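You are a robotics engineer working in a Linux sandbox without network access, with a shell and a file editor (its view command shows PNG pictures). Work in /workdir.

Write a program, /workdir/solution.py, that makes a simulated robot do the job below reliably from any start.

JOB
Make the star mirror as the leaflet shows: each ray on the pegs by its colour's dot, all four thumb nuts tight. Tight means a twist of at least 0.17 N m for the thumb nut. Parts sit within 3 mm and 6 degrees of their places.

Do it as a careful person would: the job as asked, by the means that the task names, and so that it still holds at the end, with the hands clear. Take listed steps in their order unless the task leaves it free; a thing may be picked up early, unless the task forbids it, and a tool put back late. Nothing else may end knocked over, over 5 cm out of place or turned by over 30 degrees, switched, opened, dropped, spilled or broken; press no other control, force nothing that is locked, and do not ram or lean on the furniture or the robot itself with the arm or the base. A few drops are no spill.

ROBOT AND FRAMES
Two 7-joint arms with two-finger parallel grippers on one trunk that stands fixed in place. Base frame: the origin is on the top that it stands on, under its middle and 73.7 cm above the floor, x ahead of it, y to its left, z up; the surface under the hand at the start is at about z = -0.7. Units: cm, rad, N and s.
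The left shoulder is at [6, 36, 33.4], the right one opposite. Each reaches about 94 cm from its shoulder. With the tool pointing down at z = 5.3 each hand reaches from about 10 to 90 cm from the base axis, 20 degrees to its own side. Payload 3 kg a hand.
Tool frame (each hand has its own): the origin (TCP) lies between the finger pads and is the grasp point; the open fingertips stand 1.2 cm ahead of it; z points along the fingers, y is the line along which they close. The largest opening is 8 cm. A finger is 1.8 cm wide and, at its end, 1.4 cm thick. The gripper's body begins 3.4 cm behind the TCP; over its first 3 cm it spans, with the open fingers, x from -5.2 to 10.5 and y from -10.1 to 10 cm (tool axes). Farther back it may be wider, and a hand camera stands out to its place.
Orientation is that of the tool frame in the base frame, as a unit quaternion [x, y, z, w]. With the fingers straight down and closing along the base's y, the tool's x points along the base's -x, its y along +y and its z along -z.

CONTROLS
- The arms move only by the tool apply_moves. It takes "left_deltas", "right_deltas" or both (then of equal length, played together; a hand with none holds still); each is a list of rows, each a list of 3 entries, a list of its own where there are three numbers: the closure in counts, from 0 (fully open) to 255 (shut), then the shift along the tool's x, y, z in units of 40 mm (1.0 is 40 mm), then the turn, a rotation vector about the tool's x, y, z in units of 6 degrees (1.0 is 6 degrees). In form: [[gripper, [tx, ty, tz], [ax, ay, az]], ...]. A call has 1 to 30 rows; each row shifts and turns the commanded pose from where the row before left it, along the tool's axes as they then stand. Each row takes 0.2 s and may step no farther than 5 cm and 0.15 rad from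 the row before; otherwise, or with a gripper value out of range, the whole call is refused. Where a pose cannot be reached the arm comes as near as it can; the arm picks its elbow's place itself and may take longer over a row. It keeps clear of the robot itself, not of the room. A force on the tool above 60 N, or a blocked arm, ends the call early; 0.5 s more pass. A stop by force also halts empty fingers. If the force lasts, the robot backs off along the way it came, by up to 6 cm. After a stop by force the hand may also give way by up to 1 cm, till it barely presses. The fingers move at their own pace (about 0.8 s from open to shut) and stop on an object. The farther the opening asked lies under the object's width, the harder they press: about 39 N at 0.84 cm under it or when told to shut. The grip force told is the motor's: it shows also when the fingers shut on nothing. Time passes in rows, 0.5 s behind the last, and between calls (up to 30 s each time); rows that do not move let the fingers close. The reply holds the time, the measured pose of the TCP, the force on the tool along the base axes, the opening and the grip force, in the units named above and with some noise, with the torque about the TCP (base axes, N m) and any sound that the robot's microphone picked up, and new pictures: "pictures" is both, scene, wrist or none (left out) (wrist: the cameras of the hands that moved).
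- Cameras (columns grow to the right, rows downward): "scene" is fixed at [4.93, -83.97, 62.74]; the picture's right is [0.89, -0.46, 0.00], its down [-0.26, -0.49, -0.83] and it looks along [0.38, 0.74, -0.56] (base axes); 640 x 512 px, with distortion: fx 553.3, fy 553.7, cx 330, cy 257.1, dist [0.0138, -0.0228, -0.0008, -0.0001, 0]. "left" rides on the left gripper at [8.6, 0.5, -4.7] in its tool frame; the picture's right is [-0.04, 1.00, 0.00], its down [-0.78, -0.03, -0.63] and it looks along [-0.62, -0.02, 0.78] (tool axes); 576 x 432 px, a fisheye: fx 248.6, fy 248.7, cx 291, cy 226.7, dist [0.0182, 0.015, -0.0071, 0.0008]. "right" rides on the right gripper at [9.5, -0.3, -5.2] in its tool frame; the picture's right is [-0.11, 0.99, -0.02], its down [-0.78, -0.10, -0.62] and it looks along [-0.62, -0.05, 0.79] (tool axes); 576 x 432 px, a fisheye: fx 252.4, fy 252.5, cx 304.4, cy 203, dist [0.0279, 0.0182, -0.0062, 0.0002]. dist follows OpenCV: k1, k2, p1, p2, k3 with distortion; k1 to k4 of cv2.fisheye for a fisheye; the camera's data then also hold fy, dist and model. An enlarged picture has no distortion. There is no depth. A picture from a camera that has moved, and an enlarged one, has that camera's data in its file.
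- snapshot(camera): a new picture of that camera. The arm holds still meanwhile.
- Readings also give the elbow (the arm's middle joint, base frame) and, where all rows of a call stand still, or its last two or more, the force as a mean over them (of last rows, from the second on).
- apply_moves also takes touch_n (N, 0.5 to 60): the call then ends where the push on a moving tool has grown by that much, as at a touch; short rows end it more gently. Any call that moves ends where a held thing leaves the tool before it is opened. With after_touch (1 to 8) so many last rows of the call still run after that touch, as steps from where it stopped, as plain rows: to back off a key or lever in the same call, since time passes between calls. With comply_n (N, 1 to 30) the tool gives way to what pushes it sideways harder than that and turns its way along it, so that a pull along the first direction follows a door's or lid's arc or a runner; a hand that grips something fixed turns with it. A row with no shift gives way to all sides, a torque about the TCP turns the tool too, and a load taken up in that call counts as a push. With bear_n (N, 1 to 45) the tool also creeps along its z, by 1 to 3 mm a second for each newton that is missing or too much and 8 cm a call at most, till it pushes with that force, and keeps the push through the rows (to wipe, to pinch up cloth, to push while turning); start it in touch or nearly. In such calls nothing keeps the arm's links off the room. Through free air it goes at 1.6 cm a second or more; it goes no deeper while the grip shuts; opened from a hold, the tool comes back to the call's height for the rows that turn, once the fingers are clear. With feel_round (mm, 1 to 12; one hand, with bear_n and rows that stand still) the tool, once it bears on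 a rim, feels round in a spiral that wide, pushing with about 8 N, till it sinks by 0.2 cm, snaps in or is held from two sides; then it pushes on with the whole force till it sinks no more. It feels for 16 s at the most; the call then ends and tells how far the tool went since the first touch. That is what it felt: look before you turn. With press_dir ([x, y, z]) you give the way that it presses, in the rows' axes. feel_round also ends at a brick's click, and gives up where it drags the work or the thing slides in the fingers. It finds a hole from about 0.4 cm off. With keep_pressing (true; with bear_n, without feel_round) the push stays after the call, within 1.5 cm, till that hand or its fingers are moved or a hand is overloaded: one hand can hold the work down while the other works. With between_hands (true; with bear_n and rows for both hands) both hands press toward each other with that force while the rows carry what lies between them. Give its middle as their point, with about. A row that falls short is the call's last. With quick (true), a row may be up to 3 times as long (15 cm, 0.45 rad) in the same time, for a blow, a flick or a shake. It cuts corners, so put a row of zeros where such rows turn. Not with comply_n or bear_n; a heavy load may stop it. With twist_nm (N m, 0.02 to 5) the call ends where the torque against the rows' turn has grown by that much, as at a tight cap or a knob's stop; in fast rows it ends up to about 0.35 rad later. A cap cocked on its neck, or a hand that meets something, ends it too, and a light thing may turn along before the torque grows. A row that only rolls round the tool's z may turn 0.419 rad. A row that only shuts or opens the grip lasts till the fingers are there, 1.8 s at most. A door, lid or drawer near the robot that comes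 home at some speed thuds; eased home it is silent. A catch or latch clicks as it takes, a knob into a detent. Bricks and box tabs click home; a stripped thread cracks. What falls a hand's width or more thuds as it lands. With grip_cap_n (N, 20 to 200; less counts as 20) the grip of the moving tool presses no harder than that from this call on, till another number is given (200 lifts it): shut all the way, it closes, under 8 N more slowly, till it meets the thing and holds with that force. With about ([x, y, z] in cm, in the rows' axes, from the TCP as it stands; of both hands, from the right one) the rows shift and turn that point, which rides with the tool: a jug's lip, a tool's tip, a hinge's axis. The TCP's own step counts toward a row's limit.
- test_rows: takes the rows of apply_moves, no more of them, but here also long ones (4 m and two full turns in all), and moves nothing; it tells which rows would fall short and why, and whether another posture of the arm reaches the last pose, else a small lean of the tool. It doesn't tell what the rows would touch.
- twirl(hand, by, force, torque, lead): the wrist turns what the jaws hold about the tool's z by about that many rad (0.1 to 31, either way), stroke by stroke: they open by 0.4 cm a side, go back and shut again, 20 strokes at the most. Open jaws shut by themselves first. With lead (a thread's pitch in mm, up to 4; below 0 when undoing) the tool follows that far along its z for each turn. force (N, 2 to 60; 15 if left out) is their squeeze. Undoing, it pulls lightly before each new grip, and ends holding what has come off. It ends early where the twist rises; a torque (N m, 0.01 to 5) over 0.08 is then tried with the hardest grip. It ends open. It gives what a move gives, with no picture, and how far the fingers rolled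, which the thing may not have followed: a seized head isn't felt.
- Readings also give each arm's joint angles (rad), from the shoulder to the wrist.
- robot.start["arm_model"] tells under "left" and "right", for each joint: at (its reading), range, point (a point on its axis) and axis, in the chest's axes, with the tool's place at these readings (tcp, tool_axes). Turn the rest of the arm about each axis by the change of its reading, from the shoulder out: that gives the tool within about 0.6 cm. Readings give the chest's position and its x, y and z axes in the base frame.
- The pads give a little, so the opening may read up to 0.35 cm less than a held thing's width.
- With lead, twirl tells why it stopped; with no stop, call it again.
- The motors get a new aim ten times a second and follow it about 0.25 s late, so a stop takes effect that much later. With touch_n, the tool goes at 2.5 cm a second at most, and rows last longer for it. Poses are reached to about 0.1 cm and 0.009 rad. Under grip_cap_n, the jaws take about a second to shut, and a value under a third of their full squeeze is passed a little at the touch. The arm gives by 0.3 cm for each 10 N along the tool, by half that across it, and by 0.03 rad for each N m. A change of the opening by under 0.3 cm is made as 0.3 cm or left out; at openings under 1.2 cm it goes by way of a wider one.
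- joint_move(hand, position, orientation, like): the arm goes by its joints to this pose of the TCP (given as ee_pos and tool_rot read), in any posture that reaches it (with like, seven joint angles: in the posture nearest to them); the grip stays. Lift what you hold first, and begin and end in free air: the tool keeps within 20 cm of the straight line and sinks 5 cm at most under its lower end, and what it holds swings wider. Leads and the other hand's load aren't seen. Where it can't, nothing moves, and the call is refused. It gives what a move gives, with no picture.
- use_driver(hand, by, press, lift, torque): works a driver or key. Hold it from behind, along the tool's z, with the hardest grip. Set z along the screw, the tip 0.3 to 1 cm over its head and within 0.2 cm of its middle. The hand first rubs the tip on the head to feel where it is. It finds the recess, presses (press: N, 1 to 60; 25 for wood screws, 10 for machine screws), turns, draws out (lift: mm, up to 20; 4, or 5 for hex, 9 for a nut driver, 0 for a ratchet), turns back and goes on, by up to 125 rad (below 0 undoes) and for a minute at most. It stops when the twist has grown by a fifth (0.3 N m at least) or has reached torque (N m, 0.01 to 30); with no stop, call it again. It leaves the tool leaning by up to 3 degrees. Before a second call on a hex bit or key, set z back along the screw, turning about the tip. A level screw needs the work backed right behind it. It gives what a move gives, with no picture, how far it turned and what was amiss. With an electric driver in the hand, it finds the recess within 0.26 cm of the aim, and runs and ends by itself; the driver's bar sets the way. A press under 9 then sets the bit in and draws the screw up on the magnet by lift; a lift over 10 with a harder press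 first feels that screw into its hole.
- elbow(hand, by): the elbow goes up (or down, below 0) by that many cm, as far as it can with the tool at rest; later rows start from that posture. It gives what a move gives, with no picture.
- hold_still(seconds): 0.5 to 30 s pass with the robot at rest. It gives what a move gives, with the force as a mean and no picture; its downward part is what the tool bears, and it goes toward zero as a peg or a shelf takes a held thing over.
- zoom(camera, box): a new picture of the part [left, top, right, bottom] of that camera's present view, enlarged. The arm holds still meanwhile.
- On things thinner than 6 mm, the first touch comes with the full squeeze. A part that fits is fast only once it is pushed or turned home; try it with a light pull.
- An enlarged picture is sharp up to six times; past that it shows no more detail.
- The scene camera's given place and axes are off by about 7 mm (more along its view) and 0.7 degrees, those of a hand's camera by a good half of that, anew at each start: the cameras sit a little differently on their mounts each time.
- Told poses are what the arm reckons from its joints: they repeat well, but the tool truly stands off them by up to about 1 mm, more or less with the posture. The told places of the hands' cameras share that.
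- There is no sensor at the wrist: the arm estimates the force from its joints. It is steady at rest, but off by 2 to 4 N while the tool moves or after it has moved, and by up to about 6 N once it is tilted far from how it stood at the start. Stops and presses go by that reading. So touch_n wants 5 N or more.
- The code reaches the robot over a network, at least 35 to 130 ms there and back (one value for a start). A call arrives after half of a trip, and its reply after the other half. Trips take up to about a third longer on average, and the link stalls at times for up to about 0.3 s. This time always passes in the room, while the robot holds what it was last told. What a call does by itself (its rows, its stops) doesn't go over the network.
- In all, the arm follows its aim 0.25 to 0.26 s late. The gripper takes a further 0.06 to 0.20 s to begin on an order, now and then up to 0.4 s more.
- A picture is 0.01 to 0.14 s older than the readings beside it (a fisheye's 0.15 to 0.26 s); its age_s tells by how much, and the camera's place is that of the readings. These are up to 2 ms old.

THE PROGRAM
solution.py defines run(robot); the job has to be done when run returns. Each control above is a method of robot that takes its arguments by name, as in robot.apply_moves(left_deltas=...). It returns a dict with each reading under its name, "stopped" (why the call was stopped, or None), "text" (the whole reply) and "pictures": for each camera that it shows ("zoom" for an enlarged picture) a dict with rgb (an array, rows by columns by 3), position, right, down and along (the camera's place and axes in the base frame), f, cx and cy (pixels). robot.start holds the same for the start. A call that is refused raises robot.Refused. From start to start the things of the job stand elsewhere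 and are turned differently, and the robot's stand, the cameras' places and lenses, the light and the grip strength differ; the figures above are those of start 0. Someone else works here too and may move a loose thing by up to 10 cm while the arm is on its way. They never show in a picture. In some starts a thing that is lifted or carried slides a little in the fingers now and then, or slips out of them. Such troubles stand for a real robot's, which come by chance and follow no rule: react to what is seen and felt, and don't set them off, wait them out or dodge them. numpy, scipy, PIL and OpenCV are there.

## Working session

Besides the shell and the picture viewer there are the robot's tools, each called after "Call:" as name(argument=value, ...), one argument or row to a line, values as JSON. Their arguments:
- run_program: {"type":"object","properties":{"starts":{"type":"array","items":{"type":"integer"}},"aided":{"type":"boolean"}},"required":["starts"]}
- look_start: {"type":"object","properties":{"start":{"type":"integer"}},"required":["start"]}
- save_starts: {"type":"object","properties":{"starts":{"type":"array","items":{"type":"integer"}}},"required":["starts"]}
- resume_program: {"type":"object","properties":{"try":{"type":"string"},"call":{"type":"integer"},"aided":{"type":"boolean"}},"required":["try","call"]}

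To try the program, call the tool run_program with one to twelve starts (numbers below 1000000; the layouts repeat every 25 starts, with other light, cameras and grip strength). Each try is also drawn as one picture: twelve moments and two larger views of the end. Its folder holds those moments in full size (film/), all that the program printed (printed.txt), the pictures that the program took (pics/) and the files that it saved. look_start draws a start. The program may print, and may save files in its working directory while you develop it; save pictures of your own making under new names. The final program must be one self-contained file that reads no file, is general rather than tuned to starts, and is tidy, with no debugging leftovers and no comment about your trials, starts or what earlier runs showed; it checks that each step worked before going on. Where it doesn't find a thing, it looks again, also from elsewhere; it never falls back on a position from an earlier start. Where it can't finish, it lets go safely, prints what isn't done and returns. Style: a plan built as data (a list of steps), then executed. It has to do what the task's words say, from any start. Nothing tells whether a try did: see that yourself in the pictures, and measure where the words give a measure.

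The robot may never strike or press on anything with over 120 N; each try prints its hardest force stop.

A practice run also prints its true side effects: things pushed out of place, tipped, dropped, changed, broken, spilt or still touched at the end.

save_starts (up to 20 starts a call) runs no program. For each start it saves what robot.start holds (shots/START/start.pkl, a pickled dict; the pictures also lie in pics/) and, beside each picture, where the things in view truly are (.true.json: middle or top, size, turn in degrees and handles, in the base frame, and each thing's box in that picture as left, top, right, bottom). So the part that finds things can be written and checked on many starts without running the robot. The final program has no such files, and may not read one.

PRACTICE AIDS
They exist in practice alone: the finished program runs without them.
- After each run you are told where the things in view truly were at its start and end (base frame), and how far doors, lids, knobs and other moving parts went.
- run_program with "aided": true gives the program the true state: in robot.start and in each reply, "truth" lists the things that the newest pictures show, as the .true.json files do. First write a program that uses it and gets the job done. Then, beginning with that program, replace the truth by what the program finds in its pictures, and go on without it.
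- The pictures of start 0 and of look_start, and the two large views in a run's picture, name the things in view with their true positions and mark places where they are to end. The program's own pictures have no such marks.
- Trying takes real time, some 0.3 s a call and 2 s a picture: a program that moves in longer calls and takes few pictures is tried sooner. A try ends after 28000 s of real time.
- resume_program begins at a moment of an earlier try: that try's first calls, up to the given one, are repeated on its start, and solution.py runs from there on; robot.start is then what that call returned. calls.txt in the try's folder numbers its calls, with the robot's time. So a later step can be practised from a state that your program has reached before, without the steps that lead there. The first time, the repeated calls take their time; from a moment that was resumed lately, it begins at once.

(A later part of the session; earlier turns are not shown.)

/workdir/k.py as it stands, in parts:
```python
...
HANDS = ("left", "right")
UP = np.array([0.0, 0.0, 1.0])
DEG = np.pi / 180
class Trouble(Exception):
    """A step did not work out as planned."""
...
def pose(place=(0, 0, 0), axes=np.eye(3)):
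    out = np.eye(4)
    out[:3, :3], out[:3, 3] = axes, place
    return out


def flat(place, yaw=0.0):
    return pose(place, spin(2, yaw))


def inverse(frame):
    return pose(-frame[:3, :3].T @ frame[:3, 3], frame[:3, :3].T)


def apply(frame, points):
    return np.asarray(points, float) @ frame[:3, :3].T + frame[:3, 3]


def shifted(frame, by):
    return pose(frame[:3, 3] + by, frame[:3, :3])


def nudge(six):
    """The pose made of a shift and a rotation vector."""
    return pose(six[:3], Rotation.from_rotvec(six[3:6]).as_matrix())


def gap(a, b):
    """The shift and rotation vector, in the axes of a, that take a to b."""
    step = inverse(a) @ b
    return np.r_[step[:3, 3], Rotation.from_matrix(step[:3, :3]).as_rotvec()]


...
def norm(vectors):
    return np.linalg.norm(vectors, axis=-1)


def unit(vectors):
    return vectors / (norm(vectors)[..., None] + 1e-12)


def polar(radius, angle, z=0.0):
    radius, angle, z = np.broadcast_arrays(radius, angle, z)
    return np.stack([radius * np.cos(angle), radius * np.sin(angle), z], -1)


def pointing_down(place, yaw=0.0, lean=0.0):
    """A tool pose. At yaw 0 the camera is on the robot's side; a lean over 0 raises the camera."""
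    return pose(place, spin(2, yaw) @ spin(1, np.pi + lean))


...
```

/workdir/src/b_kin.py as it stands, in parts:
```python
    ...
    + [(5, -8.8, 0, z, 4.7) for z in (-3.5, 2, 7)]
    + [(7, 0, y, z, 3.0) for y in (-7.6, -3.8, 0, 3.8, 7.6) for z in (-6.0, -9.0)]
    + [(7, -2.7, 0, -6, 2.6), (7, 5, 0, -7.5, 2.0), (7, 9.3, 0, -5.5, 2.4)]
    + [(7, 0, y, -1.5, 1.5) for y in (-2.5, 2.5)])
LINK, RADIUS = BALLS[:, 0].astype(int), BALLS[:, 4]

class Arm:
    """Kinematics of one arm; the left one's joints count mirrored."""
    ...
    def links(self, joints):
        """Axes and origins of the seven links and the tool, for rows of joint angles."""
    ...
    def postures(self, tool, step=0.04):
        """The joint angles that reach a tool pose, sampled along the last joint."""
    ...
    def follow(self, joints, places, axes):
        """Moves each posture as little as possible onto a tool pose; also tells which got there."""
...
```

Call:
run_program(
  starts=[32],
)

```text
start 32: the program ran to its end; ended at 61 s after 55 calls; force stops 0; side effects: none; picture: runs/008_start32/film.png
truly, at the start (base frame, cm): forked ray middle [29.5, -0.8, 1.0], turned 180.0 degrees; forked ray middle [21.6, 43.3, 1.0], turned 10.0 degrees; forked ray middle [43.5, 1.8, 1.0], turned -160.0 degrees; forked ray middle [44.6, -6.2, 1.0], turned -158.0 degrees; forked ray middle [37.4, 37.2, 1.0], turned -166.0 degrees; forked ray middle [36.2, 45.6, 1.0], turned -169.0 degrees; forked ray middle [30.6, -8.5, 1.0], turned 10.0 degrees; forked ray middle [23.3, 34.9, 1.0], turned -153.0 degrees; hanger strap middle [34.5, 54.4, 1.0], turned 114.0 degrees; round mirror middle [26.9, -19.3, 0.8], turned -141.0 degrees; clamp ring middle [46.8, -15.4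, 1.1], turned 97.0 degrees; thumb nut middle [24.4, 54.7, 0.7], turned -136.0 degrees; thumb nut middle [31.0, 58.7, 0.7], turned 18.0 degrees; leaflet middle [60.3, 23.2, 12.7], turned -80.0 degrees; eight-sided backboard middle [33.1, 18.3, 1.5], turned -80.0 degrees; mirror kit board middle [33.1, 18.3, 0.1], turned -80.0 degrees
truly, at the end (base frame, cm): forked ray middle [29.5, -0.8, 1.0], turned 180.0 degrees; forked ray middle [21.6, 43.3, 1.0], turned 10.0 degrees; forked ray middle [43.5, 1.8, 1.0], turned -160.0 degrees; forked ray middle [44.6, -6.2, 1.0], turned -158.0 degrees; forked ray middle [37.4, 37.2, 1.0], turned -166.0 degrees; forked ray middle [36.2, 45.6, 1.0], turned -169.0 degrees; forked ray middle [30.6, -8.5, 1.0], turned 10.0 degrees; forked ray middle [23.3, 34.9, 1.0], turned -153.0 degrees; hanger strap middle [34.5, 54.4, 1.0], turned 114.0 degrees; clamp ring middle [46.8, -15.4, 1.1], turned 97.0 degrees; thumb nut middle [17.8, 60.2, -0.1], turned 175.0 degrees; thumb nut middle [24.4, 54.7, 0.7], turned -136.0 degrees; thumb nut middle [31.0, 58.7, 0.7], turned 18.0 degrees; eight-sided backboard middle [33.1, 18.3, 1.5], turned -80.0 degrees; mirror kit board middle [33.1, 18.3, 0.1], turned -80.0 degrees; leaflet middle [60.3, 23.2, 12.7], turned -80.0 degrees
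```

```bash
cd /workdir; d=$(ls -d runs/*|tail -1); cat $d/log.txt
```

```text
jm [ 1.1   0.57  0.01  1.99 -0.01  0.57  0.51] dq [ 0.009 -0.    -0.009  0.002  0.012 -0.003 -0.004] [-0.036 -0.     0.02  -0.004 -0.001  0.003] None 2.4 [[35.2 26.6]]
detour 0.25 0.025
[-0.    0.02 -0.03] [ 0.16 -0.    0.18] | [ 0.02  0.01 -0.  ] [ 0.05 -0.04  0.07] | [-0.02 -0.03 -0.03] [ 0.05 -0.04  0.07] | 
[-0.03  0.03 -0.01] [-0.11 -0.   -0.14] | [-0.04  0.01 -0.01] [-0.11 -0.   -0.14] | [-0.07 -0.03 -0.02] [-0.11 -0.   -0.14] | 
[ 0.01 -0.03 -0.01] [ 0.31  0.16 -0.03] | [-0.01 -0.   -0.01] [ 0.34  0.05 -0.03] | [-0.04 -0.02 -0.03] [0.16 0.24 0.  ] | 
[0.07 0.02 0.04] [0.06 0.17 0.09] | [-0.01  0.   -0.01] [0.17 0.2  0.23] | [-0.04 -0.05 -0.  ] [0.06 0.17 0.23] | 
[-0.    0.05  0.04] [ 0.14  0.   -0.02] | [-0.01 -0.01  0.02] [ 0.14  0.   -0.02] | [-0.06 -0.04 -0.05] [ 0.14  0.   -0.02] | 
[-0.08 -0.03  0.03] [ 0.11 -0.28 -0.04] | [-0.07  0.02 -0.03] [ 0.07 -0.17 -0.04] | [-0.08  0.01 -0.06] [ 0.11 -0.28 -0.04] | 
detour 0.5 0.05
[ 0.02 -0.03  0.01] [ 0.17  0.16 -0.14] | [-0.08  0.03 -0.05] [ 0.17  0.16 -0.03] | [-0.11  0.   -0.04] [ 0.17  0.16 -0.03] | 
[-0.04 -0.   -0.02] [0.11 0.01 0.06] | [-0.05 -0.02  0.01] [0.11 0.01 0.06] | [-0.07 -0.04 -0.01] [0.11 0.01 0.06] | 
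[-0.   -0.03  0.03] [0.41 0.08 0.03] | [-0.03 -0.03 -0.  ] [ 0.3   0.05 -0.08] | [-0.03 -0.01  0.03] [ 0.12  0.23 -0.08] | 
[ 0.01 -0.04 -0.01] [0.24 0.01 0.02] | [-0.04 -0.05 -0.03] [0.21 0.12 0.13] | [-0.04 -0.05 -0.02] [0.24 0.01 0.13] | 
[ 0.03 -0.05  0.01] [ 0.05 -0.09 -0.1 ] | [-0.07  0.01 -0.06] [ 0.05 -0.09  0.01] | [-0.08  0.01 -0.03] [-0.06 -0.12  0.01] | 
[-0.04 -0.02  0.01] [-0.03 -0.06 -0.06] | [-0.03  0.01 -0.05] [-0.03 -0.06  0.08] | [-0.04 -0.06 -0.03] [-0.03 -0.06  0.08] | 
detour 0.5 0
[-0.04 -0.04 -0.03] [ 0.07 -0.22  0.17] | [-0.03  0.02 -0.05] [ 0.07 -0.22  0.17] | [-0.06 -0.05 -0.04] [ 0.07 -0.22  0.17] | 
[-0.09  0.03 -0.06] [ 0.07 -0.22  0.17] | [-0.07  0.01 -0.02] [ 0.07 -0.22  0.17] | [-0.1  -0.   -0.06] [ 0.07 -0.22  0.17] | 
[-0.02 -0.01 -0.05] [ 0.07 -0.22  0.17] | [-0.02  0.   -0.05] [ 0.07 -0.22  0.17] | [-0.07 -0.02 -0.05] [ 0.07 -0.22  0.17] | 
[-0.05  0.01 -0.06] [ 0.07 -0.22  0.17] | [-0.03  0.03 -0.02] [ 0.07 -0.22  0.17] | [-0.03  0.02 -0.08] [ 0.07 -0.22  0.17] | 
[-0.07  0.03  0.05] [ 0.07 -0.22  0.17] | [-0.06 -0.01 -0.01] [ 0.07 -0.22  0.17] | [-0.08  0.   -0.05] [ 0.07 -0.22  0.17] | 
[-0.05 -0.04 -0.01] [ 0.07 -0.22  0.17] | [-0.02  0.01 -0.08] [ 0.07 -0.22  0.17] | [-0.06 -0.04 -0.06] [ 0.07 -0.22  0.17] | 
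```

```bash
cd /workdir; ls . src runs
```

```text
.:
dump.py
dump2.py
k.py
lib0.py
lib1.py
m.png
mont.py
pics
runs
shots
solution.py
src
start0
top.py

runs:
002_start5
004_start5
005_start55
006_start7
007_start7
008_start32

src:
a_head.py
b_kin.py
```

```bash
cd /workdir; df -h . | tail -1; python3 - <<'E'
s=open('src/b_kin.py').read()
old=s[s.index("    + [(7, 0, y, z, 3.0)"):s.index("LINK, RADIUS")]
s=s.replace(old,'''    + [(7, 0, y, -5.8, 2.4) for y in np.linspace(-8, 8, 7)]
    + [(7, 0, y, -9.0, 3.1) for y in np.linspace(-7.4, 7.4, 5)]
    + [(7, -3.2, 0, -8.1, 2.4), (7, 5, 0, -8.5, 2.0), (7, 9.8, 0, -6.0, 2.3)])
''')
open('src/b_kin.py','w').write(s)
E
cat > src/c_body.py <<'E'
# ---------------------------------------------------------------- moving

TIP = 1.2           # from the TCP to the fingertips
TABLE = -0.7        # about where the table top is
STILL = [0.0, 0.0, 0.0]


class Body:
    """Moves both arms and keeps them clear of each other and of the room."""

    def __init__(self, robot):
        self.robot = robot
        self.now = dict(robot.start)
        chest = np.array(self.now["chest position"])
        self.arms = {hand: Arm(self.now["arm_model"][hand], chest) for hand in HANDS}
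        self.aim = {hand: self.tool(hand) for hand in HANDS}
        self.closure = dict.fromkeys(HANDS, 0)
        self.load = {hand: np.zeros((0, 3)) for hand in HANDS}
        self.room = None
        self.random = np.random.default_rng(0)

    def call(self, name, **arguments):
        reply = getattr(self.robot, name)(**arguments)
        self.now.update(reply)
        return reply

    def tool(self, hand):
        return pose(self.now[hand + "_ee_pos"], Rotation.from_quat(self.now[hand + "_tool_rot"]).as_matrix())

    def joints(self, hand):
        return np.array(self.now[hand + "_joint angles"])

    def width(self, hand):
        return self.now[hand + "_width"]

    def force(self, hand):
        return np.array(self.now[hand + "_ft_force"])

    def clearance(self, hand, joints):
        """The room that each posture leaves beyond the safety margins; below 0 is too close."""
        arm, other = self.arms[hand], HANDS[hand == "left"]
        balls = arm.balls(joints)
        outer, upper = LINK >= 4, LINK <= 1

        def from_post(centre, radius, top):
            return np.hypot(norm(balls[..., :2] - centre), np.maximum(balls[..., 2] - top, 0)) - radius

        def from_balls(mine, centres, radii):
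            return (norm(mine[:, :, None] - centres[:, None]) - radii).min(2)

        own = np.minimum(from_post(arm.shoulder[:2], 9.6, 33), from_post(arm.shoulder[:2] - (7, 0), 12.5, 4))
        own[:, upper] = np.inf
        own[:, outer] = np.minimum(own[:, outer], from_balls(balls[:, outer], balls[:, upper], RADIUS[upper] + 2))
        gaps = [own, from_post((0, 0), 8, 90), from_post(self.arms[other].shoulder[:2], 10, 33),
                from_balls(balls, self.arms[other].balls(self.joints(other)), RADIUS + 3)]
        if self.room is not None:
            x, y, z = np.moveaxis(apply(inverse(self.room), balls), -1, 0)
            leaflet = np.maximum.reduce([0.82 * (15.5 - x) + 0.57 * (z + 1.5), np.abs(y) - 29, z - 30])
            work = np.hypot(np.maximum(np.hypot(x, y) - 5.5, 0), np.maximum(z - 2.3, 0)) - 0.4
            gaps += [leaflet, 34 - x, 58 - y, RADIUS + 3 * (np.minimum(z - 1.0, work) - RADIUS)]
        return (np.minimum.reduce(gaps) - RADIUS).min(1)

    def stances(self, hand, way, count=4):
        """Good postures for the first pose of a way, from which the arm can follow all of it.

        Returns (cost, joints) pairs, the best first.
        """
        arm = self.arms[hand]
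        first = arm.postures(way[0])
        first = first[(arm.slack(first).min(1) > 0.04) & (np.abs(first[:, [0, 2]]).max(1) < 2.3)]
        first = first[::len(first) // 90 + 1]
        joints, room, slack = first, np.full(len(first), np.inf), np.full(first.shape, np.inf)
        for tool in way:
            if not len(first):
                return []
            joints, reached = arm.follow(joints, tool[:3, 3], tool[:3, :3])
            room, slack = np.minimum(room, self.clearance(hand, joints)), np.minimum(slack, arm.slack(joints))
            keep = reached & (room > 0) & (slack.min(1) > 0.04) & (joints[:, 3] > 0.75)
            first, joints, room, slack = first[keep], joints[keep], room[keep], slack[keep]
        cost = (np.maximum(0, 3 - room) + 6 * np.maximum(0, 0.3 - slack).sum(1) + first[:, 2] ** 2
                + 0.4 * np.abs(first[:, 4]) + 3 * np.maximum(0, 1.3 - first[:, 3])
                + 0.1 * np.abs(first - self.joints(hand)).sum(1))
        best = []
        for k in np.argsort(cost):
            if len(best) < count and all(np.abs(first[k] - taken).max() > 0.3 for _, taken in best):
                best.append((cost[k], first[k]))
        return best

    def lowest(self, hand, joints):
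        """The height of the lowest point of the fingers and of what they hold."""
        axes, origins = self.arms[hand].links(joints)
        reach = self.width(hand) / 2 + 1.4
        points = np.vstack([[(x, y, TIP) for x in (-1, 1) for y in (-reach, reach)], self.load[hand]])
        return origins[:, 7, 2] + (axes[:, 7, 2] @ points.T).min(1)

    def passable(self, hand, start, end, floor, room, ceiling=np.inf):
        between = np.linspace(start, end, int(np.abs(end - start).max() / 0.06) + 2)
        low = self.lowest(hand, between)
        return floor <= low.min() and low.max() <= ceiling and self.clearance(hand, between).min() >= room

    def levelled(self, hand, start, end, lift, scatter):
        """Postures from start to end that keep the tool's height and attitude even."""
        arm = self.arms[hand]
        share = np.linspace(0, 1, int(np.abs(end - start).max() / 0.45) + 4)[:, None]
        joints = start + share * (end - start) + np.sin(np.pi * share) * self.random.normal(0, scatter, 7)
        axes, places = (x[:, 7] for x in arm.links(joints))
        places[:, 2] = places[0, 2] + share[:, 0] * (places[-1, 2] - places[0, 2]) + lift
        places[:, :2] += unit(places[:, :2] - arm.shoulder[:2]) * self.random.uniform(-0.3, 1) * lift
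        wanted = unit(axes[0, :, 2] + share * (axes[-1, :, 2] - axes[0, :, 2]))
        axes = Rotation.from_rotvec(np.cross(axes[:, :, 2], wanted)).as_matrix() @ axes
        joints = np.clip(arm.follow(joints, places, axes)[0], arm.low + 0.05, arm.high - 0.05)
        return [start, *joints[1:-1], end]

    def route(self, hand, end, tries):
        """A few postures that lead to the given one through free air, or None."""
        start = self.joints(hand)
        ends = np.array([start, end])
        heights = self.lowest(hand, ends)
        floor = min(heights.min() - 0.5, TABLE + (5.5 if self.room is not None else 30))
        room = min(0, self.clearance(hand, ends).min() - 0.1)
        for k in tries:
            lift = min(1.5 * k, 22) * self.random.uniform(0.3, 1)
            way, kept, at = self.levelled(hand, start, end, lift, min(0.02 * k, 0.5)), [], 0
            while at is not None and at < len(way) - 1:
                at = next((j for j in range(len(way) - 1, at, -1)
                           if self.passable(hand, way[at], way[j], floor, room, heights.max() + lift + 2.5)), None)
                kept.append(at)
            if at is not None:
                return [way[j] for j in kept]
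        return None

    def swing(self, hand, joints):
        tool = self.arms[hand].tool(joints)
        reply = self.call("joint_move", hand=hand, position=tool[:3, 3].tolist(), like=joints.tolist(),
                          orientation=Rotation.from_matrix(tool[:3, :3]).as_quat().tolist())
        self.aim[hand] = self.tool(hand) if reply["stopped"] else tool
        if reply["stopped"]:
            raise Trouble(reply["stopped"])

    def travel(self, hand, way):
        """Takes the hand to the first pose of a way, in a posture that suits the rest of it."""
        stances = self.stances(hand, way)
        for tries, (_, end) in itertools.product((range(20), range(10, 50)), stances):
            route = self.route(hand, end, tries)
            try:
                for joints in route or []:
                    self.swing(hand, joints)
            except self.robot.Refused:
                continue
            if route:
                return
        raise Trouble(f"the {hand} arm finds no clear way to {np.round(way[0][:3, 3])}")

    def rows(self, hand, goal, step):
        start = self.aim[hand]
        whole = gap(start, goal)
        count = int(max(norm(whole[:3]) / step, norm(whole[3:]) / 0.1)) + 1
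        marks = [start @ nudge(whole * k / count) for k in range(count + 1)]
        steps = [gap(a, b) for a, b in zip(marks, marks[1:])]
        return [[self.closure[hand], (s[:3] / 4).tolist(), (s[3:] / (6 * DEG)).tolist()] for s in steps]

    def slide(self, hand, goal, step=1.5, touch=None):
        """Moves the tool in a straight line. With touch (N), tells whether it met something."""
        start, rows = self.aim[hand], self.rows(hand, goal, step)
        options = {"touch_n": touch} if touch else {}
        for k in range(0, len(rows), 30):
            stopped = self.call("apply_moves", **{hand + "_deltas": rows[k:k + 30]}, **options)["stopped"]
            if stopped:
                whole, done = gap(start, goal), gap(start, self.tool(hand))
                self.aim[hand] = start @ nudge(whole * (done @ whole) / (whole @ whole + 1e-9))
                if touch and "as was asked" in stopped:
                    return True
                raise Trouble(stopped)
        short = norm(gap(goal, self.tool(hand))[:3]) > (1.0 if touch else 0.5)
        self.aim[hand] = self.tool(hand) if short else goal
        if short:
            raise Trouble(f"the {hand} arm fell short of {np.round(goal[:3, 3], 1)}")
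        return False

    def settle(self, hand, goal):
        """Brings the tool as near to a pose in free air as the motors' steps allow.

        Returns the pose that had to be commanded for that.
        """
        self.slide(hand, goal)
        for _ in range(4):
            miss = goal[:3, 3] - self.tool(hand)[:3, 3]
            far = np.abs(miss) > (0.055, 0.055, 0.1)
            if not far.any():
                break
            self.slide(hand, shifted(self.aim[hand], far * (miss - 0.025 * np.sign(miss))))
        return self.aim[hand]

    def wait(self, hand, count=1, **options):
        return self.call("apply_moves", **{hand + "_deltas": [[self.closure[hand], STILL, STILL]] * count}, **options)

    def open_to(self, hand, width, **options):
        closure = int(round(np.clip(255 * (1 - width / 8), 0, 255)))
        if closure != self.closure[hand] or abs(self.width(hand) - width) > 0.2:
            self.closure[hand] = closure
            self.wait(hand, **options)

    def lookout(self, hand, shift=(0, 0, 0)):
        """Parks a hand high up with its camera facing the table."""
        place = np.array([39, 0.8 * self.arms[hand].shoulder[1], 45]) + shift
        if norm(self.tool(hand)[:3, 3] - place) > 1:
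            self.travel(hand, [pointing_down(place, 0, 30 * DEG)])


E
cat > build.sh <<'E'
#!/bin/bash
# usage: build.sh [extra files]
cat src/*.py > k.py
cat k.py "$@" > solution.py
python3 -m py_compile solution.py
E
chmod +x build.sh
cat > collect.py <<'E'
import sys,pickle,time,traceback
def project(pic,P):
    d=np.atleast_2d(P)-pic['position']
    x,y,z=d@pic['right'],d@pic['down'],d@pic['along']
    r=np.hypot(x,y)+1e-12; t=np.arctan2(r,z); k=pic['dist']
    td=t*(1+k[0]*t**2+k[1]*t**4+k[2]*t**6+k[3]*t**8)
    return np.c_[pic['cx']+pic['f']*td*x/r,pic['cy']+pic['fy']*td*y/r]
LOG=[]
def main(robot):
    b=Body(robot); truth={(t['name'],tuple(t['centre'])):t for t in robot.start['truth']}
    cur={}
    def rec(tag,h,pic,**k):
        pic=dict(pic); pic['rgb']=cv2.imencode('.png',pic['rgb'])[1]
        LOG.append(dict(tag=tag,hand=h,pic=pic,tool=b.tool(h),width=b.width(h),joints=b.joints(h),**k))
    def snap(h,tag,**k):
        b.wait(h)
        r=robot.snapshot(camera=h); cur[h]=r['pictures'][h]; rec(tag+'_snap',h,cur[h],**k)
        for t in r['truth']: truth[(t['name'],tuple(t['centre']))]=t
    def zoom(h,c,rad,tag,**k):
        uv=project(cur[h],np.array(c)+polar(rad,np.linspace(0,6.28,16)))
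        lo=np.maximum(uv.min(0),0); hi=np.minimum(uv.max(0),[575,431])
        r=robot.zoom(camera=h,box=[int(lo[0]),int(lo[1]),int(hi[0]),int(hi[1])]); rec(tag,h,r['pictures']['zoom'],**k)
    rays=np.array([t['centre'] for t in truth.values() if 'ray' in t['name']]); C=rays.mean(0)
    yaw=([t for t in truth.values() if 'leaf' in t['name']][0]['yaw']+90)*DEG
    for h in HANDS:
        b.slide(h,shifted(b.tool(h),UP*(36-b.tool(h)[2,3])),4)
    for h in HANDS: b.lookout(h)
    b.room=flat(C,yaw)
    for h in HANDS:
        snap(h,'look'); s=1 if h=='left' else -1
        zoom(h,C,14,'lookboard'); zoom(h,apply(b.room,(0,s*22,0)),20,'look'); zoom(h,apply(b.room,(0,s*40,0)),20,'look')
    for h in HANDS:
        for dy,z,off in [(0,9,0),(60,9,0),(120,9,0),(-60,9,0),(0,20,0)]:
            T=pointing_down(C+UP*z,(dy if h=='right' else -dy)*DEG)
            try: t=time.time(); b.travel(h,[T]); print(h,dy,time.time()-t,b.now['clock'])
            except Trouble as e: print(e); continue
            snap(h,'cal'); zoom(h,C,10,'cal')
        for t in sorted(truth.values(),key=lambda t:t['name']):
            c=np.array(t['centre']); n=t['name'].split()[-1]
            if n not in('ray','strap','nut','ring','mirror') or (apply(inverse(b.room),c)[1]>0)!=(h=='left'): continue
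            if n=='ray' and abs(apply(inverse(b.room),c)[1])>22.5: continue
            y0=(t['yaw']+(90 if n=='strap' else 0))*DEG
            opts=[]
            for lean in (0,8,-8,16,25):
                for y in (y0+np.arange(2)*np.pi if n in('ray','strap') else np.arange(8)*np.pi/4):
                    G=pointing_down(c+UP*1,y,lean*DEG); way=[G@pose((0,0,-8)),G@pose((0,0,-2.5)),G]
                    st=b.stances(h,way)
                    if st: opts.append((st[0][0],len(opts),way,y,lean))
                if opts: break
            if not opts: print('UNREACH',n,c); continue
            _,_,way,y,lean=min(opts)
            try:
                t0=time.time(); b.open_to(h,{'ray':3,'strap':3,'nut':4,'ring':5,'mirror':7}[n]); b.travel(h,way); print(n,c,round(y/DEG),lean,b.joints(h),round(time.time()-t0,1),b.now['clock'])
                rad={'ray':6,'strap':5.5,'nut':2.2,'ring':6.2,'mirror':3.5}[n]
                snap(h,n,true=t); zoom(h,c,rad,n,true=t); b.slide(h,way[1]); snap(h,n,true=t); zoom(h,c,rad,n,true=t); b.slide(h,way[0])
            except Trouble as e: print('TROUBLE',e)
        b.lookout(h)
    LOG.append(dict(tag='truth',truth=list(truth.values())))
def run(robot):
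    old=sys.stdout; sys.stdout=open('log.txt','w')
    orig=Body.swing
    def sw(self,h,j):
        try: orig(self,h,j)
        except robot.Refused as e: print('  refused',e,self.joints(h),j.round(2)); raise
    Body.swing=sw
    try: main(robot)
    except Exception: traceback.print_exc(file=sys.stdout)
    finally:
        pickle.dump(LOG,open('log.pkl','wb')); sys.stdout.close(); sys.stdout=old
E
./build.sh collect.py; python3 -c "
from k import *
T=pointing_down((0,0,0),0,30*DEG); print(apply(T,[(9,0,-4.7),(0,0,1)]))"
```

```text
/dev/vda        252G  1.6G   80G   2% /
[[-5.44422863  0.          8.5703194 ]
 [-0.5         0.         -0.8660254 ]]
```

Call:
run_program(
  starts=[5,10],
  aided=true,
)

```text
start 5: the program ran to its end; ended at 143 s after 152 calls; force stops 0; side effects: none; picture: runs/009_start5/film.png
truly, at the start (base frame, cm): forked ray middle [42.3, -14.5, 1.0], turned 1.0 degrees; forked ray middle [27.0, 21.8, 1.0], turned 179.0 degrees; forked ray middle [40.5, 30.4, 1.0], turned 178.0 degrees; forked ray middle [27.0, 29.4, 1.0], turned 172.0 degrees; forked ray middle [28.2, -23.4, 1.0], turned 3.0 degrees; forked ray middle [28.7, -14.9, 1.0], turned 2.0 degrees; forked ray middle [40.5, 22.1, 1.0], turned 6.0 degrees; forked ray middle [42.7, -22.3, 1.0], turned -176.0 degrees; hanger strap middle [39.8, 39.2, 1.0], turned -81.0 degrees; round mirror middle [28.5, -35.0, 0.8], turned -3.0 degrees; clamp ring middle [43.5, -31.4, 1.1], turned -61.0 degrees; thumb nut middle [19.9, 38.1, 0.7], turned -117.0 degrees; thumb nut middle [22.2, 43.4, 0.7], turned 148.0 degrees; thumb nut middle [27.7, 34.0, 0.7], turned 176.0 degrees; thumb nut middle [32.7, 48.6, -0.2], turned 150.0 degrees; leaflet middle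 [62.9, 7.1, 12.5], turned -89.0 degrees
truly, at the end (base frame, cm): forked ray middle [42.3, -14.5, 1.0], turned 1.0 degrees; forked ray middle [27.0, 21.8, 1.0], turned 179.0 degrees; forked ray middle [40.5, 30.4, 1.0], turned 178.0 degrees; forked ray middle [27.0, 29.4, 1.0], turned 172.0 degrees; forked ray middle [28.2, -23.4, 1.0], turned 3.0 degrees; forked ray middle [28.7, -14.9, 1.0], turned 2.0 degrees; forked ray middle [40.5, 22.1, 1.0], turned 6.0 degrees; forked ray middle [42.7, -22.3, 1.0], turned -176.0 degrees; hanger strap middle [39.8, 39.2, 1.0], turned -81.0 degrees; round mirror middle [28.5, -35.0, 0.8], turned -3.0 degrees; clamp ring middle [43.5, -31.4, 1.1], turned -61.0 degrees; thumb nut middle [19.9, 38.1, 0.7], turned -117.0 degrees; thumb nut middle [22.2, 43.4, 0.7], turned 148.0 degrees; thumb nut middle [27.7, 34.0, 0.7], turned 176.0 degrees; thumb nut middle [32.7, 48.6, -0.2], turned 150.0 degrees

start 10: the program ran to its end; ended at 163 s after 163 calls; force stops 0; side effects: none; picture: runs/009_start10/film.png
truly, at the start (base frame, cm): forked ray middle [28.3, -3.4, 1.2], turned -176.0 degrees; forked ray middle [37.8, 43.7, 1.2], turned 10.0 degrees; forked ray middle [27.1, 5.3, 1.2], turned -178.0 degrees; forked ray middle [42.3, 6.2, 1.2], turned -168.0 degrees; forked ray middle [23.8, 41.6, 1.2], turned 15.0 degrees; forked ray middle [37.4, 51.7, 1.2], turned 12.0 degrees; forked ray middle [23.0, 49.9, 1.2], turned -173.0 degrees; forked ray middle [42.6, -2.1, 1.2], turned 13.0 degrees; hanger strap middle [37.2, 60.9, 1.2], turned -105.0 degrees; round mirror middle [20.9, -18.5, 0.8], turned 36.0 degrees; clamp ring middle [44.1, -11.1, 1.3], turned -83.0 degrees; thumb nut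 middle [17.7, 58.3, 0.8], turned -176.0 degrees; thumb nut middle [14.9, 60.7, 0.8], turned -8.0 degrees; thumb nut middle [23.6, 58.9, 0.8], turned -1.0 degrees; thumb nut middle [31.7, 67.2, 0.1], turned 104.0 degrees; leaflet middle [59.3, 27.0, 12.9], turned -84.0 degrees
truly, at the end (base frame, cm): forked ray middle [28.3, -3.4, 1.2], turned -176.0 degrees; forked ray middle [37.8, 43.7, 1.2], turned 10.0 degrees; forked ray middle [27.1, 5.3, 1.2], turned -178.0 degrees; forked ray middle [42.3, 6.2, 1.2], turned -168.0 degrees; forked ray middle [23.8, 41.6, 1.2], turned 15.0 degrees; forked ray middle [37.4, 51.7, 1.2], turned 12.0 degrees; forked ray middle [23.0, 49.9, 1.2], turned -173.0 degrees; forked ray middle [42.6, -2.1, 1.2], turned 13.0 degrees; hanger strap middle [37.2, 60.9, 1.2], turned -105.0 degrees; round mirror middle [20.9, -18.5, 0.8], turned 36.0 degrees; clamp ring middle [44.1, -11.1, 1.3], turned -83.0 degrees; thumb nut middle [17.7, 58.3, 0.8], turned -176.0 degrees; thumb nut middle [14.9, 60.7, 0.8], turned -8.0 degrees; thumb nut middle [23.6, 58.9, 0.8], turned -1.0 degrees; thumb nut middle [36.8, 71.8, 0.0], turned 93.0 degrees; leaflet middle [59.3, 27.0, 12.9], turned -84.0 degrees
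```

```bash
cd /workdir; for d in $(ls -d runs/*|tail -2); do cat $d/log.txt; du -sh $d; done
```

```text
left 0 2.1964080333709717 12.8
left 60 1.000091314315796 16.1
left 120 3.3713064193725586 24.7
left -60 2.2492761611938477 30.5
left 0 2.1024768352508545 36.3
ray [37.8 43.7  1.2] 10 0 [-0.131 -0.086 -0.115  2.95  -0.019  0.281 -0.054] 1.6 40.7
ray [23.8 41.6  1.2] 195 -8 [ 0.789  0.286 -1.246  2.761 -2.604 -0.485 -0.707] 1.9 49.7
strap [37.2 60.9  1.2] -15 0 [-0.649  0.072 -0.023  2.728  0.003  0.342 -0.937] 1.9 58.6
nut [17.7 58.3  0.8] 225 0 [-0.298  0.204 -0.93   2.672 -2.676 -0.382 -0.867] 2.7 68.9
nut [14.9 60.7  0.8] 270 0 [-0.412  0.246 -0.969  2.642 -2.608 -0.41  -0.291] 0.8 75.3
nut [23.6 58.9  0.8] 270 0 [-0.117  0.323 -0.965  2.569 -2.517 -0.463 -0.058] 0.9 82.1
nut [31.7 67.2  0.1] 45 0 [-0.853  0.12  -0.026  2.709  0.01   0.316 -0.103] 1.9 91.8
right 0 1.6860036849975586 102.8
right 60 0.9469592571258545 105.9
right 120 1.0241484642028809 109.1
right -60 2.4621334075927734 115.2
right 0 2.924468994140625 123.3
ring [ 44.1 -11.1   1.3] 315 0 [ 0.66   0.183 -0.077  2.55   0.033  0.407  1.339] 1.9 128.6
ray [27.1  5.3  1.2] 2 0 [ 0.838  0.211  0.239  2.519 -0.124  0.419  1.15 ] 1.4 136.4
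ray [42.3  6.2  1.2] 12 0 [ 0.801  0.398  0.058  2.196 -0.038  0.552  0.677] 0.7 143.3
mirror [ 20.9 -18.5   0.8] 225 0 [ 1.778  0.162 -1.047  2.733 -2.726 -0.354 -0.44 ] 2.6 153.6
63M	runs/009_start10
left 0 1.338557243347168 11.2
left 60 1.0748498439788818 14.3
left 120 0.9941139221191406 17.4
left -60 2.080867052078247 23.1
left 0 0.8760242462158203 26.0
ray [27.  21.8  1. ] 179 0 [ 1.388  0.202 -0.929  2.663 -2.695 -0.391  0.033] 2.6 33.0
ray [40.5 22.1  1. ] 6 0 [ 0.834  0.024 -0.443  2.813  0.035  0.304  0.461] 1.9 41.9
strap [39.8 39.2  1. ] 9 0 [ 0.141 -0.051 -0.25   2.911 -0.047  0.283  0.093] 1.0 48.7
UNREACH nut [19.9 38.1  0.7]
nut [22.2 43.4  0.7] 180 -8 [-0.902  0.145  0.651  2.763  2.845 -0.415  0.035] 2.5 59.0
nut [27.7 34.   0.7] 315 8 [-0.6    0.274  0.969  2.698  2.519 -0.497 -2.979] 2.1 68.7
nut [32.7 48.6 -0.2] 0 0 [-1.187  0.358  0.909  2.555  2.468 -0.45  -2.826] 0.9 75.0
right 0 1.3742568492889404 87.6
right 60 0.9467248916625977 90.6
right 120 0.9454295635223389 93.7
right -60 2.0288476943969727 99.3
right 0 1.4278216361999512 103.4
ring [ 43.5 -31.4   1.1] 0 0 [0.103 0.031 0.019 2.794 0.012 0.314 0.108] 1.9 108.2
ray [ 42.3 -14.5   1. ] 1 0 [ 0.511  0.126  0.021  2.655 -0.009  0.365  0.524] 1.4 116.0
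ray [ 28.7 -14.9   1. ] 2 0 [ 0.229 -0.134  0.614  2.997  0.3    0.265  0.513] 0.9 123.1
mirror [ 28.5 -35.    0.8] 180 0 [-0.864  0.145  1.038  2.745  2.756 -0.344  0.532] 3.1 134.0
54M	runs/009_start5
```

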